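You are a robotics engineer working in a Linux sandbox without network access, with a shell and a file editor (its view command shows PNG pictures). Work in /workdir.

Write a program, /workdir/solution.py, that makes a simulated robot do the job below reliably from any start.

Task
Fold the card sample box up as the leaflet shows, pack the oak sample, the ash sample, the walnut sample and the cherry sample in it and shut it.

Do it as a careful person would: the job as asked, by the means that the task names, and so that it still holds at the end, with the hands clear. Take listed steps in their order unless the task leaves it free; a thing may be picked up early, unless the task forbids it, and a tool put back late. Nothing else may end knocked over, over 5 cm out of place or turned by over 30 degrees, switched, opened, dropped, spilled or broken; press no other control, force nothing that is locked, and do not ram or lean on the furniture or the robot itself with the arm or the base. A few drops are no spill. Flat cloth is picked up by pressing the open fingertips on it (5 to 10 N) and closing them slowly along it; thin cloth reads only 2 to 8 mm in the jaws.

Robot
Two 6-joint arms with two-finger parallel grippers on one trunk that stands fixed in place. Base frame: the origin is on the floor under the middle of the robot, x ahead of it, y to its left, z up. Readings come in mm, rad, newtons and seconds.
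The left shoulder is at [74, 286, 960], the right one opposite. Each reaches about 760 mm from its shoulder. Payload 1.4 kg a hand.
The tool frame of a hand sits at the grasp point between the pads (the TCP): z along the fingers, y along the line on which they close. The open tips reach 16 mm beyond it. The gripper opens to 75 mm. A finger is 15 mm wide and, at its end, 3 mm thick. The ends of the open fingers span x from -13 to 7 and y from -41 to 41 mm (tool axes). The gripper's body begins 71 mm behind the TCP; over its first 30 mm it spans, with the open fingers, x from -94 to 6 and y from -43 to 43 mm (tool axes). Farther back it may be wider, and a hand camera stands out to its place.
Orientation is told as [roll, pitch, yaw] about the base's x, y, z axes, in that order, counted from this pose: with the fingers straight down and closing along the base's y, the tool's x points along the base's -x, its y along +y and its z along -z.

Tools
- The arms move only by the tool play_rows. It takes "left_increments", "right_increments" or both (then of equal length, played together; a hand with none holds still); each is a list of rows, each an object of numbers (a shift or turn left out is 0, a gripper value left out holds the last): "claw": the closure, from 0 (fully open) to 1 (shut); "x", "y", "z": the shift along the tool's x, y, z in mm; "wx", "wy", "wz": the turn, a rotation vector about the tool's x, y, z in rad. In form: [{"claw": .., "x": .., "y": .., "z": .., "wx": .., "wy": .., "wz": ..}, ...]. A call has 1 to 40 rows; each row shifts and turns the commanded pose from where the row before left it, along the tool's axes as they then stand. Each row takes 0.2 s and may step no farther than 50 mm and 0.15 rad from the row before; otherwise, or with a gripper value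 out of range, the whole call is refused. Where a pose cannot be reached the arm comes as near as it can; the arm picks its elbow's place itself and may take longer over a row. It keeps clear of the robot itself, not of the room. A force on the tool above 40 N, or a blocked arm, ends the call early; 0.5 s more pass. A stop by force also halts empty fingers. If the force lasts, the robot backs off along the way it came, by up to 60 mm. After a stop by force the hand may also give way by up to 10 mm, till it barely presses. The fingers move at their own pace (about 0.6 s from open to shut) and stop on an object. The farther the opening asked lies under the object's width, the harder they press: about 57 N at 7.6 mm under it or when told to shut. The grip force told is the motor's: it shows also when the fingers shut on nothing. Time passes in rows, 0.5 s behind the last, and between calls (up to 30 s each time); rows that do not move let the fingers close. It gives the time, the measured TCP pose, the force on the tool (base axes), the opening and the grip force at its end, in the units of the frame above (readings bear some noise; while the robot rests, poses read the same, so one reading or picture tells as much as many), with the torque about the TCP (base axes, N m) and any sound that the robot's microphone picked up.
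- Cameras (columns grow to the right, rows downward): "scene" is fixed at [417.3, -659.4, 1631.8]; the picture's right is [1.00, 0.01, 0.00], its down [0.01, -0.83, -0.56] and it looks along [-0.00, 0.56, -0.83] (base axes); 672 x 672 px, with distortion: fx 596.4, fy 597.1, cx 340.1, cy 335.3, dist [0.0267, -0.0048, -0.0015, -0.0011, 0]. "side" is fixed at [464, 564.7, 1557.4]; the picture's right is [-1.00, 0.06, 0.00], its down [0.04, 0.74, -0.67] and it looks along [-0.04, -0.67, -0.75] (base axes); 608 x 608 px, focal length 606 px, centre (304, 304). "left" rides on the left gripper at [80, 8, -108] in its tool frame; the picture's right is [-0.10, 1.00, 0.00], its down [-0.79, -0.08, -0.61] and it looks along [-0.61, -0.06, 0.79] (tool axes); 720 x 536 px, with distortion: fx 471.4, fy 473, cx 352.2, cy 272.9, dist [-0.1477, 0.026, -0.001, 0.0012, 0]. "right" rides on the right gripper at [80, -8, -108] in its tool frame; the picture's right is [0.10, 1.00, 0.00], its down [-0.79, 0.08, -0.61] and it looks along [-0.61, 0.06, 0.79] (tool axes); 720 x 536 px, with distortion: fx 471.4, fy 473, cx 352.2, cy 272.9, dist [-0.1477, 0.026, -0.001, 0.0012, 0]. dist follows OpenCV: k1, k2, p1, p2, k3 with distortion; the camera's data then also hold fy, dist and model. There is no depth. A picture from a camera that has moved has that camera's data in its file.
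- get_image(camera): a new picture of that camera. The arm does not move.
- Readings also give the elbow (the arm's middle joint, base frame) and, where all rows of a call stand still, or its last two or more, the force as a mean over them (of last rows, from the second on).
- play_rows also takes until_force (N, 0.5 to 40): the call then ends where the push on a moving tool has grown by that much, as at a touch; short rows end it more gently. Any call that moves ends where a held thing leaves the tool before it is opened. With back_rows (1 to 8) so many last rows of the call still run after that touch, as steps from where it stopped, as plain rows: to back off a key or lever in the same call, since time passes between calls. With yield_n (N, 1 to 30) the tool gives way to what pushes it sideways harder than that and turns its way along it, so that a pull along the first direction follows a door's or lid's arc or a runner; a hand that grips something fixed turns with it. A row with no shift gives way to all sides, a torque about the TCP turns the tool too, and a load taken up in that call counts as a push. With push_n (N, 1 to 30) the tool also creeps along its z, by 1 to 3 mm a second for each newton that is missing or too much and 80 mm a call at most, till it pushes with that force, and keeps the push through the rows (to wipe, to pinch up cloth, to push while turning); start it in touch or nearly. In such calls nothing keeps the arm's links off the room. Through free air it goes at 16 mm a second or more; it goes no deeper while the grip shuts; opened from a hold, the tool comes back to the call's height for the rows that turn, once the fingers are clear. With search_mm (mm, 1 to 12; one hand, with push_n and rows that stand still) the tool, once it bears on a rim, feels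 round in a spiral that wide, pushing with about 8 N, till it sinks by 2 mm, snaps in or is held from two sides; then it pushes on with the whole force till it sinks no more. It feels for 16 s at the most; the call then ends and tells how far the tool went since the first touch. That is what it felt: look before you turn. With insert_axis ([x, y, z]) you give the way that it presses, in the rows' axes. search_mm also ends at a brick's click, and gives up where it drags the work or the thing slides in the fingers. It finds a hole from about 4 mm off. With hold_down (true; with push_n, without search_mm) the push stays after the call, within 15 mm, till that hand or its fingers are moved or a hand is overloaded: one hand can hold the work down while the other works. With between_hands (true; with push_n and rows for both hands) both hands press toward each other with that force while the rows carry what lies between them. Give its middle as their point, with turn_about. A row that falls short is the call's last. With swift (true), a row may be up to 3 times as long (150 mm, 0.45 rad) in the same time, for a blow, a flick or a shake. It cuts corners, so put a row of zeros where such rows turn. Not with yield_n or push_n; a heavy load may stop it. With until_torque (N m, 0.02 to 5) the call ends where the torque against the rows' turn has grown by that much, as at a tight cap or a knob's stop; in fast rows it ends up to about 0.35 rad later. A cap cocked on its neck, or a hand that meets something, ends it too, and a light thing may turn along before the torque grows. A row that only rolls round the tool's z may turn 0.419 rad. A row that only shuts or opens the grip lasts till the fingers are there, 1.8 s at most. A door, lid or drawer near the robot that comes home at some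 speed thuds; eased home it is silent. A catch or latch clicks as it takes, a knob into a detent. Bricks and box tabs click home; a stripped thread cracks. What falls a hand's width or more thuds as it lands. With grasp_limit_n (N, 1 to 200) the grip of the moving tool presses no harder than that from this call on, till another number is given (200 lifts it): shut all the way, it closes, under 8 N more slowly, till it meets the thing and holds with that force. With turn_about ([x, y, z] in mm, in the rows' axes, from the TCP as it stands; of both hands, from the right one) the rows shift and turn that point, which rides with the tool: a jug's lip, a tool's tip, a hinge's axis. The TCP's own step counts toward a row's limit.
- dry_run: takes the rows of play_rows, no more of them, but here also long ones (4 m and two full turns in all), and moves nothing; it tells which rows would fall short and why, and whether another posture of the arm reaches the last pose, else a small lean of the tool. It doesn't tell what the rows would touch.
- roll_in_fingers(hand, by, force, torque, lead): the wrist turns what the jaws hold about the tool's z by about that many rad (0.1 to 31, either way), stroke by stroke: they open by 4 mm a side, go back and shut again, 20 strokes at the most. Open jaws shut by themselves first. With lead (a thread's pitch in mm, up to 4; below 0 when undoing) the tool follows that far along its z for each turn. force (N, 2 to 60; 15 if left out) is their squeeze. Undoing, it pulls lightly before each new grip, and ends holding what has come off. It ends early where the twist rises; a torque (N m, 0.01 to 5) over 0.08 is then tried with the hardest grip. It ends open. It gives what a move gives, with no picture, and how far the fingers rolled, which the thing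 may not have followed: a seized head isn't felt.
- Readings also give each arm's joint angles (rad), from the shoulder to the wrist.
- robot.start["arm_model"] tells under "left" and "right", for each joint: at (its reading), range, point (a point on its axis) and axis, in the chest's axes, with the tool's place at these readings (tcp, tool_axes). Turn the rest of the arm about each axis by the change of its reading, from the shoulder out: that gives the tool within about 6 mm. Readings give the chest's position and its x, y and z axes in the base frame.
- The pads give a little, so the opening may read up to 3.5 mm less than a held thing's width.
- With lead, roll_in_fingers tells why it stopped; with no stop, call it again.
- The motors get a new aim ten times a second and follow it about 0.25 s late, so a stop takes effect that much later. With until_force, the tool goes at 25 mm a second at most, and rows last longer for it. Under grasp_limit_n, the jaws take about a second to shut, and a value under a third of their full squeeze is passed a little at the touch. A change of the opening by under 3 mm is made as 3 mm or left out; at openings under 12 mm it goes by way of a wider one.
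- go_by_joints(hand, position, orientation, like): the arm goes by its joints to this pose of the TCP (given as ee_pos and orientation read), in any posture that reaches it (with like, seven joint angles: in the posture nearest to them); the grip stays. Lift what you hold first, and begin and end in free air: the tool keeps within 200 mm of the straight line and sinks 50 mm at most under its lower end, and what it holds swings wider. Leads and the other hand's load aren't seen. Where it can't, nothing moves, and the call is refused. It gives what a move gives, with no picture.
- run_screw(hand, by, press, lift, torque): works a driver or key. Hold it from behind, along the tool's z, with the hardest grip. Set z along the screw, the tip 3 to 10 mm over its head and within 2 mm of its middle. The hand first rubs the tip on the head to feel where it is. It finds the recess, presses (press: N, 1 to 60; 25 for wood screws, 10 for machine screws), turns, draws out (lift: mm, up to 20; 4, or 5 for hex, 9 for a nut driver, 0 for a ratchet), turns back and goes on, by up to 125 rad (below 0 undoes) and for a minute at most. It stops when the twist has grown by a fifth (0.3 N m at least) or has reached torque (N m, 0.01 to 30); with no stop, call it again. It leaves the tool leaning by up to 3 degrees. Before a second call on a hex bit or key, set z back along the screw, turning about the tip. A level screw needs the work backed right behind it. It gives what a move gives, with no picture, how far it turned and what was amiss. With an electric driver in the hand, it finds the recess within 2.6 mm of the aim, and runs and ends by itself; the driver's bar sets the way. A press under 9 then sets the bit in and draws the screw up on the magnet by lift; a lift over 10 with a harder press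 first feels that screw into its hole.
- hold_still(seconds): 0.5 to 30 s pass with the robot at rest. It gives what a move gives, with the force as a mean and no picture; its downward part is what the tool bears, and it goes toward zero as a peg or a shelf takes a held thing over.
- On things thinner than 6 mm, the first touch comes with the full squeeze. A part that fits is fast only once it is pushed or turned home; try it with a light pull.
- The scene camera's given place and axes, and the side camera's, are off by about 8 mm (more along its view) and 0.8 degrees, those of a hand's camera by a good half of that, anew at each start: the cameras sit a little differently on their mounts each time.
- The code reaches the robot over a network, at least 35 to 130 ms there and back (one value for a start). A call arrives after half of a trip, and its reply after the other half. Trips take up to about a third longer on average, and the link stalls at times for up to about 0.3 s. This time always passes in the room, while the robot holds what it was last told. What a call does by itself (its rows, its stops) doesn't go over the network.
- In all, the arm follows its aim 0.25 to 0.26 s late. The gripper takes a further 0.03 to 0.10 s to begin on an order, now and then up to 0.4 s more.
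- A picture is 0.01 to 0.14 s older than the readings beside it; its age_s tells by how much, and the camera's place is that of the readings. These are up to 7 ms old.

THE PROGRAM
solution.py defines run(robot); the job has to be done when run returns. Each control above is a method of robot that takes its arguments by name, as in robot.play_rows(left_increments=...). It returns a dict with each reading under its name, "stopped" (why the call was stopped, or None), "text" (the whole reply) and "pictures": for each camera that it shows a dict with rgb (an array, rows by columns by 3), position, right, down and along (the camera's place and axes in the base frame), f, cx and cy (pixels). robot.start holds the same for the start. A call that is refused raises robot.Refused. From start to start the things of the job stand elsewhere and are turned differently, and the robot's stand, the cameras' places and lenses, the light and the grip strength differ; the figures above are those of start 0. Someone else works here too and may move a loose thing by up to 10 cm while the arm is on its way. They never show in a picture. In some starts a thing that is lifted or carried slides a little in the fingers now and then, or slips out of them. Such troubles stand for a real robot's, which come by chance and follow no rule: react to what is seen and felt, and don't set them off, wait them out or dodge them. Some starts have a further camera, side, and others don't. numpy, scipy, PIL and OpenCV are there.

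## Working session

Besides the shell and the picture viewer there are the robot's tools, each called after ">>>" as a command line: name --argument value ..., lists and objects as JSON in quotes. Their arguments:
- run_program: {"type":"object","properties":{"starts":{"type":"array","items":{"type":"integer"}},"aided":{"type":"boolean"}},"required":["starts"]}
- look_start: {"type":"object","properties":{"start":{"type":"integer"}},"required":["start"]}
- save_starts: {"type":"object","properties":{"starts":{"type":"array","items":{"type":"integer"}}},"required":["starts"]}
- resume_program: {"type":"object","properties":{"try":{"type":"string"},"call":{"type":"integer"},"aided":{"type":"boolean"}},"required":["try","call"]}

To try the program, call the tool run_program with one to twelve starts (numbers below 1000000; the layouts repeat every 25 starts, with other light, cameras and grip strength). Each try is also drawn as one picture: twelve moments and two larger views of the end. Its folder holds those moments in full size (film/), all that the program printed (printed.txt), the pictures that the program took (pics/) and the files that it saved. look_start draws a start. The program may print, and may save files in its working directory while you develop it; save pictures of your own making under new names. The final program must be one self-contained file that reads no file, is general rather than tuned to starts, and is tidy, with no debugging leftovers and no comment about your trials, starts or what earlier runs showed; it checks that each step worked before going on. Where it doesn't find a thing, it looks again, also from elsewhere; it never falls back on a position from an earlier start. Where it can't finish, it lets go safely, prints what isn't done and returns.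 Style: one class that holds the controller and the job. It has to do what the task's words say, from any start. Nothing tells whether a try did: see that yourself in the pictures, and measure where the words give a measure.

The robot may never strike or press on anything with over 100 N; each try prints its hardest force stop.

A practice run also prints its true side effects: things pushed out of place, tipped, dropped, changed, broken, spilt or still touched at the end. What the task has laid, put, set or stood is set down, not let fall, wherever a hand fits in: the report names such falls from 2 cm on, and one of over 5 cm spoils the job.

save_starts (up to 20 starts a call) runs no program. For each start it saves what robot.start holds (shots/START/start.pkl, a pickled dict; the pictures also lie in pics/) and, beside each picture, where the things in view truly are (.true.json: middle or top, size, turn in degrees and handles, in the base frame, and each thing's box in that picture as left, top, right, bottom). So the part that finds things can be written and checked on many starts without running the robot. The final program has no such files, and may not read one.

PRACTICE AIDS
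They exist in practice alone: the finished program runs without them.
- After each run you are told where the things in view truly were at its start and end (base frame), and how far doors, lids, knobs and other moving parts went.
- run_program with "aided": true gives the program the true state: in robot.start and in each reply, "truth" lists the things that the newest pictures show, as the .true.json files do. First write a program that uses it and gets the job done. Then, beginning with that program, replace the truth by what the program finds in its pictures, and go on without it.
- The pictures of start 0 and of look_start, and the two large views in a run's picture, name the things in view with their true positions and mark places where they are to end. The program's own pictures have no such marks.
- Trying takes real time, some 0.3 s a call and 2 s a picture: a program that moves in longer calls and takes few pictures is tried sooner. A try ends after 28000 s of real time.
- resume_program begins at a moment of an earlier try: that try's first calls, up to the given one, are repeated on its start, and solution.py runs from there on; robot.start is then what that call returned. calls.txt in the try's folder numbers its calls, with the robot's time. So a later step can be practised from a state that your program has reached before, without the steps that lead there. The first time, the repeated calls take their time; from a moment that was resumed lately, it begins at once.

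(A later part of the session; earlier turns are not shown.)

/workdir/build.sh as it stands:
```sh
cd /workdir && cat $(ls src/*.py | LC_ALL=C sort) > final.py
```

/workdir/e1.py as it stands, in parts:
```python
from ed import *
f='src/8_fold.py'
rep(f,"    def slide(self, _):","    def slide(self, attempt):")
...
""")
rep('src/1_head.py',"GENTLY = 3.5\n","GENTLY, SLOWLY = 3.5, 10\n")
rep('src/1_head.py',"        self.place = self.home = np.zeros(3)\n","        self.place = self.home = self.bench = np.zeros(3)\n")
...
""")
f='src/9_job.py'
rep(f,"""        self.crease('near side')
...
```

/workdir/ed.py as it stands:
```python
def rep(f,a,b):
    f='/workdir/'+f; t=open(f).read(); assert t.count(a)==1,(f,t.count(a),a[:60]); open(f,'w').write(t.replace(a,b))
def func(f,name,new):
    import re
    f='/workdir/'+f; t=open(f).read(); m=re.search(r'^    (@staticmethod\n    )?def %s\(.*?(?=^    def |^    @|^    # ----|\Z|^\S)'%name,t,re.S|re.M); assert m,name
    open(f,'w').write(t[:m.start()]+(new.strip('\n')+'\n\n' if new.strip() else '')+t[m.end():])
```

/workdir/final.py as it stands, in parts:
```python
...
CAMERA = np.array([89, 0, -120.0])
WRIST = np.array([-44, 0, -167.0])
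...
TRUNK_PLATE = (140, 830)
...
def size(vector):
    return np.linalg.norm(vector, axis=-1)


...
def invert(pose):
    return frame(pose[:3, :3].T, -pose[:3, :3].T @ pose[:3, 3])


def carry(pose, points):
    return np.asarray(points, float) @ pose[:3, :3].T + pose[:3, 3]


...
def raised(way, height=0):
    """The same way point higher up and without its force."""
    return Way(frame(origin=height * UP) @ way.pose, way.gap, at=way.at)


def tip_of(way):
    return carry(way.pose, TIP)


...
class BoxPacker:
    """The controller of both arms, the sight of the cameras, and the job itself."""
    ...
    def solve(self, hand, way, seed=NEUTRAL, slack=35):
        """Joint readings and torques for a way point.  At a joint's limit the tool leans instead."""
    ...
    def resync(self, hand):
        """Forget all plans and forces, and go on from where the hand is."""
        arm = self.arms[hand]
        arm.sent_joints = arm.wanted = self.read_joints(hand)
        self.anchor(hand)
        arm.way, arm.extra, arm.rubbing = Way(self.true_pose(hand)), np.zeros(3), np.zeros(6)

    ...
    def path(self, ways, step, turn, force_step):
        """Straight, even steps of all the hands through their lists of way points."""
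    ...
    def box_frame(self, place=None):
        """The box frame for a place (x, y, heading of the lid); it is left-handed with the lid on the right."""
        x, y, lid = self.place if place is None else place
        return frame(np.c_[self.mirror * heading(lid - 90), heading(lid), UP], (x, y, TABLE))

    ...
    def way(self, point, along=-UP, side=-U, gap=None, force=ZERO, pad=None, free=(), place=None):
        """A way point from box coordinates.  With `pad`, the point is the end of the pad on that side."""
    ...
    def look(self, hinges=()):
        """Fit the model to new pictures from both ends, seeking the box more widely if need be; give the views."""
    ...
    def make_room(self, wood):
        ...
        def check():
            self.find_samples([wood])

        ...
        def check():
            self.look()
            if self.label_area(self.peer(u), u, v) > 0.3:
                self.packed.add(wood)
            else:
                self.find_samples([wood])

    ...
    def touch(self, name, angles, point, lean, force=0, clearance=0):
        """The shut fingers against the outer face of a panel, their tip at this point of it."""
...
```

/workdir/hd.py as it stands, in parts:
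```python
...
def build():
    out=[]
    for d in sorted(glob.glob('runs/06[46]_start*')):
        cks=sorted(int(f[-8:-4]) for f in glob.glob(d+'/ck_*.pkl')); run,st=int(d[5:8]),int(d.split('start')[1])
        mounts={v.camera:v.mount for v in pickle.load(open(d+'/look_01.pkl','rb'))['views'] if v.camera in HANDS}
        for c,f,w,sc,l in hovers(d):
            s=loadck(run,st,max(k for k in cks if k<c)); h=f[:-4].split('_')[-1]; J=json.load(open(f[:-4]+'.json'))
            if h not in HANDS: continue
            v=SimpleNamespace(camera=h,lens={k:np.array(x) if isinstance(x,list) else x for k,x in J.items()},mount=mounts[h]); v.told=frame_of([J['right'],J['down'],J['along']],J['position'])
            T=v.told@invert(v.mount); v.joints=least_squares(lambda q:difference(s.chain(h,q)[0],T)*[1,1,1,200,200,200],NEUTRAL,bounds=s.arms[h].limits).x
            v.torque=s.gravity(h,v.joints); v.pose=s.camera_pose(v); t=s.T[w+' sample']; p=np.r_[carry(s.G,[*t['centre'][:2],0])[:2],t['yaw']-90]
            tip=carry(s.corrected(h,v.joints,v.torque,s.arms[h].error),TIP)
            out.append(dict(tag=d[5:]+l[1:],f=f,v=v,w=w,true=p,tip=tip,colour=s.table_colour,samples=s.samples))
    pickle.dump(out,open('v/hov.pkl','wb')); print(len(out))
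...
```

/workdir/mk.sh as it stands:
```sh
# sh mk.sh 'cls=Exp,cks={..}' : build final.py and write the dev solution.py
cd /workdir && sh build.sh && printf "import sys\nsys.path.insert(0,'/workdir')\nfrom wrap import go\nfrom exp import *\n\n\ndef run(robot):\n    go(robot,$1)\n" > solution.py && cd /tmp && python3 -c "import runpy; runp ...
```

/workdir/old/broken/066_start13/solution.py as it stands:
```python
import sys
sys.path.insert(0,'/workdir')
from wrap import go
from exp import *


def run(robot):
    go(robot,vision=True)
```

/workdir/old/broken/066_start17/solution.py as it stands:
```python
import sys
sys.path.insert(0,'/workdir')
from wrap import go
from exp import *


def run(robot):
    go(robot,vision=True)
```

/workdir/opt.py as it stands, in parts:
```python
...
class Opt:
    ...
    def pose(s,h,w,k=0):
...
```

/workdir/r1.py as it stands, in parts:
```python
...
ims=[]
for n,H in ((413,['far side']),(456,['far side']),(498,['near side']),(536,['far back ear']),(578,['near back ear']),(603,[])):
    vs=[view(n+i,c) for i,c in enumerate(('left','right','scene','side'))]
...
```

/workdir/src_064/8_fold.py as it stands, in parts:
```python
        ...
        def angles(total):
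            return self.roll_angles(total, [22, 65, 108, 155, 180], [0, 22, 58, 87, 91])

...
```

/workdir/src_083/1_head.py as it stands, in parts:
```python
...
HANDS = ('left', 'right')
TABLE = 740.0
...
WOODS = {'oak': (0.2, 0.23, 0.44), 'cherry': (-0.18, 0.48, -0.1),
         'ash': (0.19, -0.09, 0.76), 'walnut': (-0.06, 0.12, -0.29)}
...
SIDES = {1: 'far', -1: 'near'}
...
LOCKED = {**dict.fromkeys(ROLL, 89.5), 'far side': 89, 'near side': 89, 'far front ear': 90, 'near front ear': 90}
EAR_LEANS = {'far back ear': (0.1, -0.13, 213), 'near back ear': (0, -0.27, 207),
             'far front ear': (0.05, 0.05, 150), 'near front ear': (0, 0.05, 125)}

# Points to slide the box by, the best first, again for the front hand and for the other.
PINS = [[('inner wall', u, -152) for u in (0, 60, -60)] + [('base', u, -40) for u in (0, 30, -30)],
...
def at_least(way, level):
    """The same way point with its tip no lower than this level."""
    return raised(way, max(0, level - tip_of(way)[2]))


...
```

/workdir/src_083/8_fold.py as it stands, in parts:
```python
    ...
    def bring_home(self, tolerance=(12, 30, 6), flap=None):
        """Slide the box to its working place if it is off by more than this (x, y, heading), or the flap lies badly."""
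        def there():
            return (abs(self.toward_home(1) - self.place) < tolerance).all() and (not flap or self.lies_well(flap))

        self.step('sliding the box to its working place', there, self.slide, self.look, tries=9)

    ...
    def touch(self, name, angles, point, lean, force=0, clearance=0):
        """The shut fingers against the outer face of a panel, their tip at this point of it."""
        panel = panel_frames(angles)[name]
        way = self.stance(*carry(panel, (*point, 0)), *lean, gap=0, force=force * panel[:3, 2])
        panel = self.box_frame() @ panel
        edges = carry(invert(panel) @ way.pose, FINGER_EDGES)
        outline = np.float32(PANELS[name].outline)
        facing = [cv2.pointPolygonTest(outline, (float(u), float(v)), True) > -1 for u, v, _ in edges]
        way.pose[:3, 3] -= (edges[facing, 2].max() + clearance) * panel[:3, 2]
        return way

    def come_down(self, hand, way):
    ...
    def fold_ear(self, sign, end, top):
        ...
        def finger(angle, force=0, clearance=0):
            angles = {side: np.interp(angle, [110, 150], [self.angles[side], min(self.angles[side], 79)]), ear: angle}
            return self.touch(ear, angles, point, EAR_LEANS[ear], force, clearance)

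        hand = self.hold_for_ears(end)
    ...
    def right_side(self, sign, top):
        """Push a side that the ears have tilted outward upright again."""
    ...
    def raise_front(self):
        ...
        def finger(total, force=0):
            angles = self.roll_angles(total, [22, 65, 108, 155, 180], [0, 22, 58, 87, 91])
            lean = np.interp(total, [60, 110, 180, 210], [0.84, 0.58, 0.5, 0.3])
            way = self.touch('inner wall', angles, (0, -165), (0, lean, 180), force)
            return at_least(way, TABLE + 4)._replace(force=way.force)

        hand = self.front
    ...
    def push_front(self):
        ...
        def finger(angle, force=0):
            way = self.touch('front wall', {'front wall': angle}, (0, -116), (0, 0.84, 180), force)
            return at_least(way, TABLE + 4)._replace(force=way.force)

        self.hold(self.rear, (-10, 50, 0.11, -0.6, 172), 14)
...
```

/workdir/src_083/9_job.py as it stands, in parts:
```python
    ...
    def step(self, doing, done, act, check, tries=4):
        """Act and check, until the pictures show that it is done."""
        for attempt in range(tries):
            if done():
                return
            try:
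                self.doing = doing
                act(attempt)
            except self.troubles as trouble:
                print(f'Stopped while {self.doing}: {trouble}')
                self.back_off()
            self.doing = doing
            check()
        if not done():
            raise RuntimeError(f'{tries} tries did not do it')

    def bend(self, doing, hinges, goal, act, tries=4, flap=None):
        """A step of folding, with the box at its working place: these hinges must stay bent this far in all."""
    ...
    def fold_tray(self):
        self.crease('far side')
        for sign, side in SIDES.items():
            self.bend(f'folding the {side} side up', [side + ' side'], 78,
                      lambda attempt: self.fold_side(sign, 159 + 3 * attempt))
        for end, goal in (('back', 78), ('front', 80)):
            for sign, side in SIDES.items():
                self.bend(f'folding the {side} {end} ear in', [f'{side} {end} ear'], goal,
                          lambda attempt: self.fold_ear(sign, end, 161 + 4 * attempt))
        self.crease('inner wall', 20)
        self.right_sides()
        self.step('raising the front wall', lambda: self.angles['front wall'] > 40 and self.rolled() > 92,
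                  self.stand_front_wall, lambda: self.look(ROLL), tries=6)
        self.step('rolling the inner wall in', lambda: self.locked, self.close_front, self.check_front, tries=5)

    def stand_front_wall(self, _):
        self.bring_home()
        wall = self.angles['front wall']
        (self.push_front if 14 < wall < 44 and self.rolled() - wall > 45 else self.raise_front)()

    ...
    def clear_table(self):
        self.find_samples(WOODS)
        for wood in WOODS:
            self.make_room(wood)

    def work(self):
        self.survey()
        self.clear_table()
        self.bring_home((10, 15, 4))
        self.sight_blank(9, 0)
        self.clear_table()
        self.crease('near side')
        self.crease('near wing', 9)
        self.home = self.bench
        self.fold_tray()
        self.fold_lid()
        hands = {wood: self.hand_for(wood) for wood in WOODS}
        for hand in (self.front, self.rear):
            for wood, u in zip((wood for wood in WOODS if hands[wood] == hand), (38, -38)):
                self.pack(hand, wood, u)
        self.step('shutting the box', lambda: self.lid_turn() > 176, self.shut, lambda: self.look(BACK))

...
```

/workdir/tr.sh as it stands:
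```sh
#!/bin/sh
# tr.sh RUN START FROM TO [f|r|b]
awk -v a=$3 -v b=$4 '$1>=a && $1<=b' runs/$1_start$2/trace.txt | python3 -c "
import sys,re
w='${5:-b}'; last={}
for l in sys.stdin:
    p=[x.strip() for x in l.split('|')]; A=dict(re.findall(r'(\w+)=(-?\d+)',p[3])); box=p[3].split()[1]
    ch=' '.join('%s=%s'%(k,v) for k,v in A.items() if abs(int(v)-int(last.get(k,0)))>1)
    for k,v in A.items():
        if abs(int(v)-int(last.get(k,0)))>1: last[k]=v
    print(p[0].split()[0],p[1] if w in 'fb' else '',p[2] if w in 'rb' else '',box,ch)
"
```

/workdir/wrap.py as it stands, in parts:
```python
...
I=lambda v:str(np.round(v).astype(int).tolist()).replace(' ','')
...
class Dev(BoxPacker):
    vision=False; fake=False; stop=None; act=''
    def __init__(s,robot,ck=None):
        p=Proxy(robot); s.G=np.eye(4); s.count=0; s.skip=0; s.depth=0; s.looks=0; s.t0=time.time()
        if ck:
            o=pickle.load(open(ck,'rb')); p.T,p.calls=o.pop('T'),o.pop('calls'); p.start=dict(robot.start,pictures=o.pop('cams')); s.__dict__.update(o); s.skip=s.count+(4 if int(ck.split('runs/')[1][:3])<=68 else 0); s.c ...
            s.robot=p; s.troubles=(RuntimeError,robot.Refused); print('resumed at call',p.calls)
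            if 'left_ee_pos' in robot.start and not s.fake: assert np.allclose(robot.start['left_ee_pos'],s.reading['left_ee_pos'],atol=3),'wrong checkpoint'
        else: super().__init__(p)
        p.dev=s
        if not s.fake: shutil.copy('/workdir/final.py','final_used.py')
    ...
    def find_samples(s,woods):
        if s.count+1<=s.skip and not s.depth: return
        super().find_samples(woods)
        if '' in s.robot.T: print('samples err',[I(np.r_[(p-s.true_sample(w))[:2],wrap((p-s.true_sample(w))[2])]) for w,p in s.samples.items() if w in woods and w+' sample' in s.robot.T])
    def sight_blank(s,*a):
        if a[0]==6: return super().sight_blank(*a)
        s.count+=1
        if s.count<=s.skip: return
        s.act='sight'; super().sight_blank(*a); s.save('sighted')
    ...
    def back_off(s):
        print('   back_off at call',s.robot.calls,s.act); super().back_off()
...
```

```bash
cd /workdir; cat fake.py | head -70; cat ed.py
```

```text
from lib import *
import model,geo0,sys,runpy,os
class Refused(Exception): pass
class Fake:
    Refused=Refused
    def __init__(s,i):
        s.start=pickle.load(open(f'/workdir/shots/{i}/start.pkl','rb')); s.truth=list(geo0.truth(i).values()); s.start['truth']=s.truth
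        s.K={h:Kin(s.start,h) for h in('left','right')}; s.q={h:np.array(s.start[h+'_joint angles'])[J6] for h in s.K}
        s.cmd={h:s.K[h].fk(s.q[h]) for h in s.K}; s.gap={h:75. for h in s.K}; s.n=0
    def set(s,qc,T):
        s.q=dict(qc); s.cmd={h:s.K[h].fk(s.q[h]) for h in s.K}; s.truth=list(T.values())
    def read(s):
        s.n+=1; r=dict(stopped=None,clock=0,truth=s.truth,pictures={},text='')
        for h in s.K:
            T=s.K[h].fk(s.q[h]); r.update({h+'_ee_pos':T[:3,3],h+'_orientation':R2rpy(T[:3,:3]),h+'_joint angles':np.insert(s.q[h],2,0),h+'_ft_force':np.zeros(3),h+'_mean force':np.zeros(3),h+'_finger_gap':s.gap[h],h+'_grasp_force':0})
        return r
    def check(s,d,qc):
        A={h:model.arm(s.K[h],d.qd[h]+d.X[h][:6],h,s.gap[h]) for h in s.K}; o=[]
        x=model.dist(A['left'],A['right'],22)
        if x[0]<22: o.append(('arms',x[0],x[1:]))
        C={h:model.arm(s.K[h],qc[h],h,s.gap[h]) for h in s.K}; x=model.dist(C['left'],C['right'],30)
        if x[0]<30: o.append(('cmd arms',x[0],x[1:]))
        for h in s.K:
            x=model.dist(C[h][:-2],[model.boxpts((-100,-470,780),(140,470,830))],42)
            if x[0]<42: o.append((h+' plate',x[0],x[1]))
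            z=min((a[:,2].min()-740,i) for i,a in enumerate(A[h]) if i not in(0,5))
            if z[0]<8: o.append((h+' table',*z))
            m=np.minimum(qc[h]-s.K[h].rng[:,0],s.K[h].rng[:,1]-qc[h])
            if m.min()<.04: o.append((h+' limit',m.min()*100,m.argmin()+1))
        for k,v,i in o:
            if k not in s.worst or v<s.worst[k][0]: s.worst[k]=(round(v),i,'call %d'%d.calls)
    worst={}
    def go_by_joints(s,hand,position,orientation,like=None):
        s.cmd[hand]=TF(rpy2R(orientation),position); s.q[hand],e=model.solve(hand,s.cmd[hand]); return s.read()
    def play_rows(s,**kw):
        for h in s.K:
            for w in kw.get(h+'_increments',[]):
                p=[w.get(k,0) for k in 'xyz']; a=[w.get('w'+k,0) for k in 'xyz']
                if np.linalg.norm(p)>50 or np.linalg.norm(a)>.15: print('   [call %d row too long]'%s.n,h,np.linalg.norm(p),np.linalg.norm(a))
                s.cmd[h]=s.cmd[h]@TF(rv(a),p); s.q[h],e=s.K[h].ik(s.cmd[h],s.q[h])
                if 'claw' in w: s.gap[h]=75*(1-w['claw'])
        return s.read()
    def hold_still(s,seconds): return s.read()
    def get_image(s,camera): return dict(pictures=s.start['pictures'],truth=s.truth)
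if __name__=='__main__':
    r=Fake(int(sys.argv[1])); os.chdir('/tmp'); runpy.run_path('/workdir/solution.py')['run'](r)
def rep(f,a,b):
    f='/workdir/'+f; t=open(f).read(); assert t.count(a)==1,(f,t.count(a),a[:60]); open(f,'w').write(t.replace(a,b))
def func(f,name,new):
    import re
    f='/workdir/'+f; t=open(f).read(); m=re.search(r'^    (@staticmethod\n    )?def %s\(.*?(?=^    def |^    @|^    # ----|\Z|^\S)'%name,t,re.S|re.M); assert m,name
    open(f,'w').write(t[:m.start()]+(new.strip('\n')+'\n\n' if new.strip() else '')+t[m.end():])
```

```bash
cd /workdir && cat > r3.py <<'E'
from wrap import *
import glob
def load(f):
    o=pickle.load(open(f,'rb')); s=BoxPacker.__new__(BoxPacker); s.__dict__.update(o); return s
def plate(way): 
    return min(size(np.maximum(np.subtract(carry(way.pose,p)[::2],TRUNK_PLATE),0))-r for p,r in((CAMERA,20),(WRIST,62)))
def slack(s,h,way):
    for k in (1,3,6,10,15,20,35):
        try: s.solve(h,way,slack=k); return k
        except RuntimeError: pass
    return 99
if __name__=='__main__':
  fs=[sorted(glob.glob(d+'/ck_*.pkl'))[-1] for d in sorted(glob.glob('runs/08[124]_*'))]
  for lean in [(0,-.27,207),(0,-.27,222),(0,-.27,232),(0,-.15,232),(0,-.27,240)]:
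    print(lean)
    for side in (83,66):
        o=[];pl=[]
        for f in fs:
            s=load(f); s.place=s.bench.copy()
            W=[s.touch('near back ear',{'near side':side,'near back ear':a},(-119,113),lean,0,c) for a,c in((-18,15),(10,0),(40,0))]
            o.append(max(slack(s,s.rear,w) for w in W+[raised(W[0],65)])); pl=[round(plate(w)) for w in W]
        print('  side',side,'plate',pl,'tips',[I(carry(invert(s.box_frame()),tip_of(w))) for w in W],'slack',o)
E
python3 r3.py
```

```text
(0, -0.27, 207)
  side 83 plate [55, 77, 99] tips ['[-149,97,22]', '[-108,116,27]', '[-78,111,31]'] slack [1, 1, 1, 1, 1, 1, 1, 1, 1, 1, 1, 1, 1, 1, 1]
  side 66 plate [23, 59, 95] tips ['[-181,87,-8]', '[-124,118,17]', '[-87,111,33]'] slack [1, 1, 1, 1, 1, 1, 1, 1, 1, 1, 1, 1, 1, 1, 1]
(0, -0.27, 222)
  side 83 plate [64, 91, 116] tips ['[-148,98,22]', '[-106,116,27]', '[-75,108,31]'] slack [1, 1, 1, 1, 1, 1, 1, 1, 1, 1, 1, 1, 1, 1, 1]
  side 66 plate [33, 80, 110] tips ['[-172,91,-4]', '[-115,116,21]', '[-85,109,34]'] slack [1, 1, 1, 1, 1, 1, 1, 1, 1, 1, 1, 1, 1, 1, 1]
(0, -0.27, 232)
  side 83 plate [74, 104, 128] tips ['[-145,99,23]', '[-102,115,28]', '[-74,107,31]'] slack [1, 1, 1, 1, 1, 1, 1, 1, 1, 1, 1, 1, 1, 1, 1]
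  side 66 plate [44, 94, 120] tips ['[-164,93,-1]', '[-111,115,23]', '[-86,110,34]'] slack [1, 1, 1, 1, 1, 1, 1, 1, 1, 1, 1, 1, 1, 1, 1]
(0, -0.15, 232)
  side 83 plate [71, 102, 125] tips ['[-145,99,23]', '[-102,115,28]', '[-75,108,31]'] slack [1, 1, 1, 1, 1, 1, 1, 1, 1, 1, 1, 1, 1, 1, 1]
  side 66 plate [43, 92, 117] tips ['[-162,94,0]', '[-111,115,23]', '[-87,111,33]'] slack [1, 1, 1, 1, 1, 1, 1, 1, 1, 1, 3, 1, 1, 1, 1]
(0, -0.27, 240)
  side 83 plate [82, 114, 137] tips ['[-144,99,23]', '[-100,115,28]', '[-74,108,31]'] slack [3, 1, 3, 6, 3, 3, 3, 1, 6, 3, 6, 6, 1, 3, 3]
  side 66 plate [60, 107, 129] tips ['[-155,97,3]', '[-107,114,25]', '[-86,110,34]'] slack [6, 3, 6, 6, 6, 6, 6, 3, 6, 6, 6, 6, 3, 6, 6]
```

```bash
cd /workdir && grep -h "STOP" runs/*/log.txt | grep -o 'row [0-9]* (.*)")\]' | cut -c1-230; grep -ho "row [0-9]*: [^)]*)" runs/*/printed.txt | sort | uniq -c | sort -rn | head; ./tr.sh 081 505 405 410 b | cut -c1-200;  ./tr.sh 066 10 811 815 b | cut -c1-200; ./tr.sh 081 503 1202 1205 b | cut -c1-200; cat src/7_samples.py
```

```text
row 3 (row 3: the arm would meet the robot's body; short by 14.0 mm and 0.0 rad)")]
row 1 (row 1: the arm can't take that pose from this posture; short by 0.0 mm and 0.105 rad)")]
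row 1 (row 1: the arm can't take that pose from this posture; short by 6.0 mm and 0.0 rad)")]
row 21 (row 21: the arm can't take that pose from this posture; short by 10.0 mm and 0.0 rad)")]
row 3 (row 3: the arm can't take that pose from this posture; short by 8.0 mm and 0.017 rad)")]
      1 row 9: the arm would meet the other arm; short by 9.0 mm and 0.035 rad)
      1 row 9: the arm would meet the other arm; short by 5.0 mm and 0.017 rad)
      1 row 8: the arm would meet the robot's body; short by 8.0 mm and 0.052 rad)
      1 row 8: the arm would meet the robot's body; short by 14.0 mm and 0.017 rad)
      1 row 5: the arm would meet the robot's body; short by 27.0 mm and 0.105 rad)
      1 row 1: the arm would meet the robot's body; short by 3.0 mm and 0.017 rad)
      1 row 1: the arm would meet the other arm; short by 4.0 mm and 0.0 rad)
      1 row 1: joint 4 at its end (1 is at the shoulder)
      1 row 19: the arm would meet the robot's body; short by 11.0 mm and 0.0 rad; no clear posture reaches the last pose from here)
      1 row 11: joint 4 at its end (1 is at the shoulder)
405 p[-10,-46,83] e[0,0,-2] F[0,1,-3] w[0,0,0] g37/0 p[-20,297,180] e[2,1,1] F[0,1,-4] w[0,0,0] g75/0 [0,0,0] fs=82 ffe=-4 ns=84 nfe=-18 nbe=-18
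406 p[-10,-46,11] e[0,2,-3] F[0,1,-3] w[0,0,0] g13/0 p[-20,297,180] e[2,1,1] F[0,1,-4] w[0,0,0] g75/0 [0,0,0] fbe=-4
407 p[-10,-46,3] e[-1,2,2] F[1,1,-19] w[0,0,-12] g0/40 p[-20,297,180] e[2,1,1] F[0,1,-4] w[0,0,0] g75/0 [-1,0,0] 
408 p[-11,-44,5] e[0,0,0] F[1,1,-18] w[0,0,-12] g0/40 p[132,106,89] e[3,0,0] F[2,-5,-16] w[0,0,0] g0/0 [-1,0,0] 
409 p[-11,-44,5] e[0,0,0] F[1,1,-19] w[0,0,-12] g0/41 p[132,106,32] e[5,-2,43] F[5,-8,-25] w[0,0,0] g0/0 [-1,0,0] 
410 p[-11,-44,5] e[0,0,0] F[1,1,-19] w[0,0,-12] g0/41 p[132,106,32] e[7,-3,42] F[0,-1,-2] w[0,0,0] g0/0 [-1,0,0] 
812 p[-21,-172,180] e[2,1,-1] F[0,0,2] w[0,0,0] g75/0 p[85,211,63] e[-1,-1,-1] F[1,1,-19] w[0,0,0] g51/0 [-1,-1,0] fw=89 wt=89 iw=90 ffe=90 fbe=84 nfe=90
813 p[-21,-172,180] e[2,1,-1] F[0,0,2] w[0,0,0] g75/0 p[85,211,17] e[2,-4,2] F[1,1,-20] w[0,0,0] g51/0 [-1,-1,0] fs=89
814 p[-21,-172,180] e[2,1,-1] F[0,0,2] w[0,0,0] g75/0 p[85,211,11] e[2,-4,8] F[1,1,-21] w[0,0,0] g51/0 [-1,-1,0] 
815 p[-21,-172,180] e[2,1,-1] F[0,0,2] w[0,0,0] g75/0 p[85,211,11] e[4,-4,9] F[0,0,-2] w[0,0,0] g51/0 [-1,-1,0] 
1202 p[-124,-304,250] e[0,1,3] F[0,-1,1] w[0,0,0] g75/0 p[164,530,6] e[-1,-1,-2] F[1,0,-3] w[0,0,0] g43/53 [0,-1,0] fw=89 wt=90 flap=55 fs=89 Fw=91 ns=89 nbe=90 Nw=96
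1203 p[-124,-304,250] e[0,1,3] F[0,0,0] w[0,0,0] g75/0 p[164,530,41] e[-3,-1,-2] F[0,0,3] w[0,0,0] g43/52 [0,-1,0] 
1204 p[-124,-304,250] e[0,1,3] F[0,-1,0] w[0,0,0] g75/0 p[38,30,37] e[45,47,132] F[20,-21,-87] w[0,0,0] g43/52 [0,-1,0] bw=36 fbe=85
1205 p[-124,-304,250] e[0,1,3] F[0,-1,0] w[0,0,0] g75/0 p[38,30,37] e[53,40,135] F[0,0,-1] w[0,0,0] g43/52 [0,-1,0] 

    # ------------------------------------------------------------------ handling the samples

    @staticmethod
    def grasp(place, turn, lean, height=0, gap=None, back=0):
        """The jaws around a sample, the camera side `turn` from its label, the fingers leaning away from that."""
        side = heading(place[2] + turn)
        point = np.r_[place[:2], TABLE + 3.5 + 6 * sin(lean) + height]
        along = -UP * cos(lean) - side * sin(lean)
        return Way(tool_pose(point - back * along, along, side), gap)

    def choose_grasp(self, hand, place, turns, leans):
        to_shoulder = self.arms[hand].points[0] - np.r_[place[:2], TABLE]
        for lean in leans:
            for turn in sorted(turns, key=lambda turn: -heading(place[2] + turn) @ to_shoulder):
                if self.reaches(hand, self.grasp(place, turn, lean), 2):
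                    return turn, lean
        return None

    def hover(self, hand, wood, turns, leans):
        """Come down over a sample, following it until it lies where it is expected; give the grasp, if one reaches."""
        for _ in range(5):
            grasp = self.choose_grasp(hand, self.samples[wood], turns, leans)
            if grasp is None:
                break
            self.travel(hand, self.grasp(self.samples[wood], *grasp, 28, 75, 55))
            if self.still_there(hand, wood, (20, 15)):
                self.move({hand: self.grasp(self.samples[wood], *grasp, 28, 75)})
                if self.still_there(hand, wood, (7, 8)):
                    return grasp
        return None

    def still_there(self, hand, wood, tolerance):
        """Look for a sample with this hand; tell whether it lies within (mm, degrees) of where it was."""
        expected = self.samples[wood]
        score, place = self.spot(self.photo(hand), wood, expected[:2], True)
        if score < 0.71:
            self.find_samples([wood])
            return False
        self.samples[wood] = place
        return size(place[:2] - expected[:2]) < tolerance[0] and abs(wrap(place[2] - expected[2])) < tolerance[1]

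    def transfer(self, hand, wood, grasp, goal, floor=0):
        """Take a sample and set it down with the camera side as `goal` says."""
        place, (turn, lean) = self.samples[wood], grasp
        width, goal = SAMPLE[0 if turn % 180 else 1], goal - (0, 0, turn)

        def grips():
            return abs(self.read_gap(hand) - width) < 6

        self.servo({hand: self.grasp(place, *grasp, 28, 75)}, settle=2)
        self.servo({hand: self.grasp(place, *grasp, 0, 75)}, step=14, limit=6)
        self.move({hand: [self.grasp(place, *grasp, 0, 0)] * 6}, grasp_limit_n=200)
        self.way_back[hand] = self.grasp(place, *grasp)
        if grips():
            self.move({hand: self.grasp(place, *grasp, 35)}, step=12)
        if grips():
            self.travel(hand, self.grasp(goal, *grasp, floor + 28))
            self.servo({hand: self.grasp(goal, *grasp, floor + 24)})
        if not grips():
            raise RuntimeError(f'the {wood} sample is not in the jaws')
        self.servo({hand: self.grasp(goal, *grasp, floor)}, step=8, settle=1)
        gap = width + (6 if floor else 16)
        del self.way_back[hand]
        self.move({hand: [self.grasp(goal, *grasp, floor, gap)] * 3 + [self.grasp(goal, *grasp, 75, gap)]})
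        self.samples[wood] = np.r_[goal[:2], wrap(goal[2])]

    def room_at(self, point, places):
        """How far a point is from the ground that the box covers on its way through these places."""
        hull = cv2.convexHull(np.float32(np.concatenate([self.corners(place)[:, :2] for place in places])))
        return -cv2.pointPolygonTest(hull, tuple(map(float, point[:2])), True)

    def sweep(self):
        return [self.toward_home(part) for part in (0, 0.5, 1)] + [self.bench]

    def set_aside(self, hand, wood):
        """Move a sample to a free spot near this hand's shoulder, clear of the box and of its working place."""
        grasp = self.hover(hand, wood, (0, 90, 180, 270), range(6, 43, 6))
        if grasp is None:
            raise RuntimeError(f'the {wood} sample is out of reach')
        shoulder, sweep, leans = self.arms[hand].points[0], self.sweep(), (grasp[1], SLOTS[hand == self.rear][1])
        others = np.array([place[:2] for other, place in self.samples.items() if other != wood])
        middle = np.array([420, 1.3 * shoulder[1]])
        spots = self.grid(middle, (90, 120), 15)[..., :2].reshape(-1, 2)
        for spot in sorted(spots, key=lambda spot: size(spot - middle)):
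            goal = np.r_[spot, np.degrees(np.arctan2(*(shoulder[:2] - spot)[::-1]))]
            if (spot[0] > self.table_edge + 55 and size(others - spot).min() > 100 and self.room_at(spot, sweep) > 75
                    and all(self.reaches(hand, self.grasp(goal, 0, lean), 2) for lean in leans)):
                self.transfer(hand, wood, grasp, goal)
                return
        raise RuntimeError(f'there is no free spot for the {wood} sample')

    def hand_for(self, wood):
        """Each hand sees to the two samples on its own side."""
        return 'left' if sorted(self.samples, key=lambda other: self.samples[other][1]).index(wood) > 1 else 'right'

    def make_room(self, wood):
        hand = self.hand_for(wood)

        def clear():
            place = self.samples[wood]
            return self.room_at(place, self.sweep()) > 45 and self.room_at(place, [self.home, self.bench]) > 65

        def check():
            self.find_samples([wood])

        self.step(f'moving the {wood} sample out of the way', clear, lambda _: self.set_aside(hand, wood), check)

    def peer(self, u):
        """A picture of the slots at this u, taken from the front, where neither lid nor fingers hide them."""
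        self.travel(self.front, self.stance(u + 13, -120, *WATCH[0][2:], gap=75))
        return self.photo(self.front)

    def pack(self, hand, wood, u):
        """Set a sample on the floor of the box, its long side across, in this hand's half."""
        (v, lean), other = SLOTS[hand == self.rear], self.front if hand == self.rear else self.rear

        def slot():
            return np.r_[carry(self.box_frame(), (u, v, 0))[:2], self.place[2] + 90 * self.mirror]

        def put_in(_):
            self.travel(other, self.lookout(other, *LOOKOUTS[0]))
            grasp = self.hover(hand, wood, (0, 180), [lean])
            if grasp is None:
                self.set_aside(hand, wood)
            else:
                self.transfer(hand, wood, grasp, slot(), CARD)

        def check():
            self.look()
            if self.label_area(self.peer(u), u, v) > 0.3:
                self.packed.add(wood)
            else:
                self.find_samples([wood])

        self.step(f'packing the {wood} sample', lambda: wood in self.packed, put_in, check, tries=6)
```

```bash
cd /workdir && cat > /tmp/p.py <<'E'
import sys; sys.path.insert(0,'/workdir')
from ed import *
F='src/8_fold.py'; J='src/9_job.py'
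rep(F,"""        way.pose[:3, 3] -= (edges[facing, 2].max() + clearance) * panel[:3, 2]
        return way
""","""        way.pose[:3, 3] -= (edges[facing, 2].max() + clearance) * panel[:3, 2]
        return at_least(way, TABLE + 4)._replace(force=way.force)
""")
rep(F,"""            way = self.touch('inner wall', angles, (0, -165), (0, lean, 180), force)
            return at_least(way, TABLE + 4)._replace(force=way.force)
""","""            return self.touch('inner wall', angles, (0, -165), (0, lean, 180), force)
""")
rep(F,"""            way = self.touch('front wall', {'front wall': angle}, (0, -116), (0, 0.84, 180), force)
            return at_least(way, TABLE + 4)._replace(force=way.force)
""","""            return self.touch('front wall', {'front wall': angle}, (0, -116), (0, 0.84, 180), force)
""")
rep(F,"""            return self.touch(ear, angles, point, EAR_LEANS[ear], force, clearance)
""","""            lean = EAR_LEANS[ear] + np.array([0, 0, np.interp(angle, [40, 100], [EAR_TWISTS.get(ear, 0), 0])])
            return self.touch(ear, angles, point, lean, force, clearance)
""")
rep('src/1_head.py',"""EAR_LEANS = {""","""
# How the fingers lean at each ear, and how much farther they are turned at first, so that their
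# sloping edge does not bear down on the ear and tip its side in.
EAR_LEANS = {""")
rep('src/1_head.py',"""'near front ear': (0, 0.05, 125)}
""","""'near front ear': (0, 0.05, 125)}
EAR_TWISTS = {'near back ear': 25}
""")
rep(J,"""        for attempt in range(tries):
            if done():
                return
            try:
                self.doing = doing
                act(attempt)
            except self.troubles as trouble:
                print(f'Stopped while {self.doing}: {trouble}')
                self.back_off()
            self.doing = doing
            check()
        if not done():
            raise RuntimeError(f'{tries} tries did not do it')
""","""        outer = self.doing
        for attempt in range(tries):
            if done():
                break
            try:
                self.doing = doing
                act(attempt)
            except self.troubles as trouble:
                print(f'Stopped while {self.doing}: {trouble}')
                self.back_off()
            self.doing = doing
            check()
        if not done():
            raise RuntimeError(f'{tries} tries did not do it')
        self.doing = outer
""")
rep(J,"""                          lambda attempt: self.fold_ear(sign, end, 161 + 4 * attempt))
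""","""                          lambda attempt: self.turn_ear_in(sign, end, attempt), 5)
""")
rep(J,"""    def stand_front_wall(self, _):""","""    def turn_ear_in(self, sign, end, attempt):
        \"\"\"An ear that has jammed leaves its side leaning out, and the side is set upright before the next try.\"\"\"
        if attempt and self.angles[f'{SIDES[sign]} {end} ear'] < 60:
            self.set_upright(sign)
        self.fold_ear(sign, end, min(161 + 4 * attempt, 173))

    def stand_front_wall(self, _):""")
func(J,'right_sides','''
    def set_upright(self, sign):
        self.bend(f'setting the {SIDES[sign]} side upright', [SIDES[sign] + ' side'], 79,
                  lambda attempt: self.right_side(sign, 96 + 3 * attempt))

    def right_sides(self):
        for sign in SIDES:
            self.set_upright(sign)
''')
rep(J,"""        self.find_samples(WOODS)
        for wood in WOODS:
            self.make_room(wood)
""","""        self.doing = 'looking for the samples'
        self.find_samples(WOODS)
        for wood in WOODS:
            self.make_room(wood)
""")
rep(J,"""        self.bring_home((10, 15, 4))
        self.sight_blank(9, 0)
""","""        self.bring_home((10, 15, 4))
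        self.doing = 'measuring the blank at its working place'
        self.sight_blank(9, 0)
""")
rep('wrap.py',"if 'left_ee_pos' in robot.start and not s.fake: assert","if 'left_ee_pos' in robot.start and not s.fake and not s.adopt: assert")
rep('wrap.py',"vision=False; fake=False;","vision=False; adopt=False; fake=False;")
open('/workdir/exp.py','a').write('''

class Adopt(Dev):
    """go on in a resumed unaided try from another run's checkpoint"""
    adopt=True; twist=None; guess={}
    def finish(s):
        if s.twist is not None: final.EAR_TWISTS['near back ear']=s.twist
        for h in HANDS: s.resync(h); s.arms[h].way=s.arms[h].way._replace(gap=75)
        s.angles.update(s.guess); s.look(); s.look(['near back ear'])
        super().finish()
''')
E
python3 /tmp/p.py && sh mk.sh "cls=Adopt,cks={600:(84,473)},vision=True,stop='front ear'"
```

```text
ok
```

>>> resume_program --try "083_start600" --call 498 --aided true

```text
start 600: the program ran to its end; ended at 904 s after 57 calls; force stops 0; side effects: none; picture: runs/086_start600/film.png
truly, at the start (base frame, mm): card sample box middle [395.0, -117.0, 741.0], turned -24.0 degrees; oak sample middle [530.0, -312.0, 748.0], turned 42.0 degrees; card sample box inside top [396.0, -116.0, 743.0], turned -24.0 degrees; ash sample middle [514.0, -468.0, 748.0], turned -172.0 degrees; walnut sample middle [365.0, 234.0, 748.0], turned -86.0 degrees; cherry sample middle [460.0, 254.0, 748.0], turned -89.0 degrees; card sample box left back ear middle [329.0, 21.0, 741.0], turned to 0.0 degrees (shut 90.0, open 0.0); card sample box left lid wing middle [379.0, 108.0, 741.0], turned to 0.0 degrees (shut 90.0, open 0.0); card sample box left side middle [289.0, -71.0, 741.0],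 turned to 0.0 degrees (shut 90.0, open 0.0); card sample box back wall middle [435.0, -25.0, 741.0], turned to -0.0 degrees (shut 90.0, open 0.0); card sample box lid middle [474.0, 62.0, 741.0], turned to 0.0 degrees (shut 90.0, open 0.0); card sample box left front ear middle [248.0, -165.0, 741.0], turned to -0.0 degrees (shut 90.0, open 0.0); card sample box lid flap middle [510.0, 146.0, 741.0], turned to 0.0 degrees (shut 90.0, open 0.0); card sample box front wall middle [354.0, -210.0, 741.0], turned to -0.0 degrees (shut 90.0, open 0.0); card sample box right back ear middle [541.0, -72.0, 741.0], turned to 0.0 degrees (shut 90.0, open 0.0); card sample box wall top middle [343.0, -235.0, 741.0], turned to -0.0 degrees (shut 90.0, open 0.0)
truly, at the end (base frame, mm): card sample box middle [393.0, -114.0, 742.0], turned 4.0 degrees; oak sample middle [421.0, -389.0, 748.0], turned -14.0 degrees; card sample box inside top [393.0, -113.0, 743.0], turned 4.0 degrees; ash sample middle [514.0, -468.0, 748.0], turned -172.0 degrees; walnut sample middle [333.0, 436.0, 748.0], turned -64.0 degrees; cherry sample middle [423.0, 390.0, 748.0], turned -76.0 degrees; card sample box lid flap middle [373.0, 172.0, 741.0], turned to 0.0 degrees (shut 90.0, open 0.0); card sample box inner wall middle [404.0, -269.0, 742.0], turned to 0.0 degrees (shut 90.0, open 0.0); card sample box wall top middle [402.0, -242.0, 742.0], turned to -0.1 degrees (shut 90.0, open 0.0); card sample box left front ear middle [296.0, -223.0, 763.0], turned to -10.3 degrees (shut 90.0, open 0.0); card sample box front wall middle [400.0, -215.0, 742.0], turned to 0.0 degrees (shut 90.0, open 0.0); card sample box lid middle [379.0, 81.0, 741.0], turned to 0.0 degrees (shut 90.0, open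 0.0); card sample box right front ear middle [500.0, -210.0, 764.0], turned to -3.2 degrees (shut 90.0, open 0.0); card sample box left lid wing middle [275.0, 77.0, 747.0], turned to 16.1 degrees (shut 90.0, open 0.0); card sample box right lid wing middle [484.0, 92.0, 742.0], turned to 0.0 degrees (shut 90.0, open 0.0); card sample box left side middle [294.0, -121.0, 764.0], turned to 72.0 degrees (shut 90.0, open 0.0)
truly, parts that move: card sample box left back ear turns from 90 (shut) to 0 (open) degrees: 0 at the start, -27.5 to 157.5 on the way, 86.9 at the end; card sample box left lid wing turns from 90 (shut) to 0 (open) degrees: 0 at the start, 0 to 42.1 on the way, 16.1 at the end; card sample box left side turns from 90 (shut) to 0 (open) degrees: 0 at the start, 0 to 146.6 on the way, 72 at the end; card sample box back wall turns from 90 (shut) to 0 (open) degrees: -0 at the start, -0 to -0 on the way, -0 at the end; card sample box lid turns from 90 (shut) to 0 (open) degrees: 0 at the start, 0 to 0 on the way, 0 at the end; card sample box left front ear turns from 90 (shut) to 0 (open) degrees: -0 at the start, -27.6 to -0 on the way, -10.3 at the end; card sample box lid flap turns from 90 (shut) to 0 (open) degrees: 0 at the start, 0 to 0.1 on the way, 0 at the end; card sample box front wall turns from 90 (shut) to 0 (open) degrees: -0 at the start, -0 to 0.1 on the way, 0 at the end
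looking for the samples
```

```bash
cd /workdir && cp final_083.py solution.py; cat runs/086_start600/log.txt | cut -c1-200; ./tr.sh 086 600 480 600 r | cut -c1-140 | head -50
```

```text
resumed at call 473
483 fold_ear> [2,-1,1]  | 
487 fold_ear> [2,-1,1]  | 
530 fold_ear> [2,-1,1] ns=72 nbe=87 | 
stop
calls 530 real 96 s cpu 8 s
488  p[-12,295,180] e[1,0,-1] F[0,0,0] w[0,0,0] g75/0 [-1,-1,0] fs=72 ffe=-3 fbe=85 ns=82 nfe=-10 nbe=-10
489  p[-12,295,180] e[1,0,-1] F[0,0,0] w[0,0,0] g75/0 [-1,-1,0] 
490  p[-12,295,180] e[1,0,0] F[0,0,0] w[0,0,0] g75/0 [-1,-1,0] 
491  p[-146,98,87] e[-2,0,-2] F[0,-2,-3] w[0,0,0] g1/0 [-1,-1,0] Nw=16
492  p[-146,98,30] e[-3,0,-2] F[0,-2,-3] w[0,0,0] g1/0 [-1,-1,0] 
493  p[-146,98,22] e[-2,1,-1] F[0,-3,-4] w[0,0,0] g1/0 [-1,-1,0] 
494  p[-135,101,23] e[-1,3,-3] F[0,1,2] w[0,0,0] g1/0 [-1,-1,0] 
495  p[-135,101,23] e[0,1,-1] F[0,1,3] w[0,0,1] g1/0 [-1,-1,0] 
496  p[-127,106,25] e[0,0,-1] F[0,2,5] w[0,0,1] g1/0 [-1,-1,0] 
497  p[-119,111,26] e[-1,-1,0] F[0,2,4] w[0,1,2] g1/0 [-1,-1,0] nbe=-4
498  p[-111,113,27] e[1,-2,3] F[0,1,1] w[1,1,2] g1/0 [-1,-1,0] nbe=5
499  p[-104,115,28] e[1,-3,3] F[1,2,2] w[1,0,1] g1/0 [-1,-1,0] nbe=12
500  p[-97,114,28] e[1,-2,2] F[1,1,1] w[1,0,0] g1/0 [-1,-1,0] ns=86 nbe=16
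501  p[-89,114,29] e[1,-2,1] F[1,1,1] w[1,0,0] g1/0 [-1,-1,0] ns=90 nbe=21
502  p[-83,111,30] e[-1,0,0] F[1,1,2] w[1,0,0] g1/0 [-1,-1,0] nbe=25
503  p[-77,109,31] e[0,0,0] F[1,1,2] w[1,0,0] g1/0 [-1,-1,0] ns=92 nbe=32
504  p[-73,106,32] e[-1,1,-1] F[1,1,2] w[1,0,0] g1/0 [-1,-1,0] nbe=37
505  p[-68,103,32] e[-1,2,0] F[1,0,1] w[1,0,1] g1/0 [-1,-1,0] ns=90 nbe=43
506  p[-65,99,33] e[-1,2,-1] F[1,0,1] w[1,0,0] g1/0 [-1,-1,0] nbe=50
507  p[-62,96,33] e[-1,1,-2] F[0,0,1] w[1,-1,0] g1/0 [-1,-1,0] nbe=60
508  p[-60,92,33] e[-2,1,-2] F[0,-1,0] w[1,-1,1] g1/0 [-1,-1,0] nbe=67
509  p[-58,88,34] e[-2,0,-1] F[0,-1,0] w[1,-1,1] g1/0 [-1,-1,0] nbe=77
510  p[-57,83,34] e[0,1,1] F[0,-1,0] w[1,0,1] g1/0 [-1,-1,0] ns=88 nbe=84
511  p[-56,79,34] e[1,1,1] F[0,-1,-2] w[1,-1,1] g1/0 [-1,-1,0] nbe=92
512  p[-55,74,34] e[2,0,2] F[0,-1,-2] w[0,-1,1] g1/0 [-1,-1,0] nbe=100
513  p[-55,70,34] e[1,0,1] F[0,-1,-2] w[0,-1,0] g1/0 [-1,-1,0] nbe=106
514  p[-57,61,34] e[1,-1,0] F[0,-2,-2] w[0,-1,0] g1/0 [-1,-1,0] ns=86 nbe=120
515  p[-62,52,34] e[1,0,-1] F[-1,-1,-2] w[0,-1,0] g1/0 [-1,-1,0] ns=81 nbe=131
516  p[-69,44,34] e[-2,1,0] F[0,-1,-1] w[-1,-1,0] g1/0 [-1,-1,0] ns=74 nbe=144
517  p[-77,38,32] e[0,2,-2] F[0,-2,-3] w[0,-1,0] g1/0 [-1,-1,0] ns=72 nbe=155
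518  p[-77,38,32] e[1,-2,-1] F[-1,-1,-1] w[0,0,0] g1/0 [-1,-1,0] 
519  p[-77,38,32] e[-1,0,-1] F[-1,0,1] w[-1,0,1] g1/0 [-1,-1,0] nbe=157
520  p[-77,38,32] e[-1,0,-1] F[-1,0,1] w[0,0,1] g1/0 [-1,-1,0] 
521  p[-63,99,88] e[0,-1,-1] F[0,2,3] w[0,0,0] g1/0 [-1,-1,0] nbe=87
522  p[-12,295,180] e[-1,0,-1] F[0,0,3] w[0,0,0] g1/0 [-1,-1,0] 
523  p[-12,295,180] e[0,2,1] F[0,0,3] w[0,0,0] g75/0 [-1,-1,0] 
524  p[-12,295,180] e[0,2,1] F[0,0,2] w[0,0,0] g75/0 [-1,-1,0] 
525  p[-12,295,180] e[0,1,1] F[0,0,2] w[0,0,0] g75/0 [-1,-1,0] 
526  p[-12,295,180] e[0,1,1] F[0,0,2] w[0,0,0] g75/0 [-1,-1,0] 
```

```bash
cd /workdir && sh mk.sh "cls=Adopt,cks={600:(84,473)},vision=True,stop='inner wall',guess={}" && sed -i "s/^    go(robot/    Adopt.guess={'near side':66,'near back ear':3}\n    go(robot/" solution.py && cat solution.py | tail -3
```

```text
ok
def run(robot):
    Adopt.guess={'near side':66,'near back ear':3}
    go(robot,cls=Adopt,cks={600:(84,473)},vision=True,stop='inner wall',guess={})
```

>>> resume_program --try "083_start600" --call 539 --aided true

```text
start 600: the program ran to its end; ended at 1109 s after 158 calls; force stops 0; side effects: none; picture: runs/087_start600/film.png
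truly, at the start (base frame, mm): card sample box middle [395.0, -117.0, 741.0], turned -24.0 degrees; oak sample middle [530.0, -312.0, 748.0], turned 42.0 degrees; card sample box inside top [396.0, -116.0, 743.0], turned -24.0 degrees; ash sample middle [514.0, -468.0, 748.0], turned -172.0 degrees; walnut sample middle [365.0, 234.0, 748.0], turned -86.0 degrees; cherry sample middle [460.0, 254.0, 748.0], turned -89.0 degrees; card sample box left back ear middle [329.0, 21.0, 741.0], turned to 0.0 degrees (shut 90.0, open 0.0); card sample box left lid wing middle [379.0, 108.0, 741.0], turned to 0.0 degrees (shut 90.0, open 0.0); card sample box left side middle [289.0, -71.0, 741.0], turned to 0.0 degrees (shut 90.0, open 0.0); card sample box back wall middle [435.0, -25.0, 741.0], turned to -0.0 degrees (shut 90.0, open 0.0); card sample box lid middle [474.0, 62.0, 741.0], turned to 0.0 degrees (shut 90.0, open 0.0); card sample box left front ear middle [248.0, -165.0, 741.0], turned to -0.0 degrees (shut 90.0, open 0.0); card sample box lid flap middle [510.0, 146.0, 741.0], turned to 0.0 degrees (shut 90.0, open 0.0); card sample box front wall middle [354.0, -210.0, 741.0], turned to -0.0 degrees (shut 90.0, open 0.0); card sample box right back ear middle [541.0, -72.0, 741.0], turned to 0.0 degrees (shut 90.0, open 0.0); card sample box wall top middle [343.0, -235.0, 741.0], turned to -0.0 degrees (shut 90.0, open 0.0)
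truly, at the end (base frame, mm): card sample box middle [391.0, -118.0, 742.0], turned 2.0 degrees; oak sample middle [421.0, -389.0, 748.0], turned -14.0 degrees; card sample box inside top [391.0, -116.0, 743.0], turned 2.0 degrees; ash sample middle [514.0, -468.0, 748.0], turned -172.0 degrees; walnut sample middle [333.0, 436.0, 748.0], turned -64.0 degrees; cherry sample middle [423.0, 390.0, 748.0], turned -76.0 degrees; card sample box lid flap middle [378.0, 169.0, 741.0], turned to 0.0 degrees (shut 90.0, open 0.0); card sample box inner wall middle [398.0, -273.0, 742.0], turned to 0.1 degrees (shut 90.0, open 0.0); card sample box left front ear middle [320.0, -195.0, 775.0], turned to 89.3 degrees (shut 90.0, open 0.0); card sample box wall top middle [396.0, -246.0, 742.0], turned to -0.1 degrees (shut 90.0, open 0.0); card sample box front wall middle [395.0, -219.0, 742.0], turned to 0.0 degrees (shut 90.0, open 0.0); card sample box right front ear middle [465.0, -188.0, 773.0], turned to 90.6 degrees (shut 90.0, open 0.0); card sample box lid middle [382.0, 78.0, 741.0], turned to 0.0 degrees (shut 90.0, open 0.0); card sample box left lid wing middle [278.0, 77.0, 747.0], turned to 16.1 degrees (shut 90.0, open 0.0); card sample box right lid wing middle [487.0, 86.0, 742.0], turned to 0.1 degrees (shut 90.0, open 0.0); card sample box left side middle [290.0, -122.0, 764.0], turned to 67.4 degrees (shut 90.0, open 0.0)
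truly, parts that move: card sample box left back ear turns from 90 (shut) to 0 (open) degrees: 0 at the start, 0 to 163.4 on the way, 85.9 at the end; card sample box left lid wing turns from 90 (shut) to 0 (open) degrees: 0 at the start, 0 to 16.1 on the way, 16.1 at the end; card sample box left side turns from 90 (shut) to 0 (open) degrees: 0 at the start, 0 to 119.9 on the way, 67.4 at the end; card sample box back wall turns from 90 (shut) to 0 (open) degrees: -0 at the start, -9 to -0 on the way, -0 at the end; card sample box lid turns from 90 (shut) to 0 (open) degrees: 0 at the start, 0 to 6.8 on the way, 0 at the end; card sample box left front ear turns from 90 (shut) to 0 (open) degrees: -0 at the start, -10.3 to 161.4 on the way, 89.3 at the end; card sample box lid flap turns from 90 (shut) to 0 (open) degrees: 0 at the start, 0 to 0.1 on the way, 0 at the end; card sample box front wall turns from 90 (shut) to 0 (open) degrees: -0 at the start, -0 to 2.2 on the way, 0 at the end
looking for the samples
```

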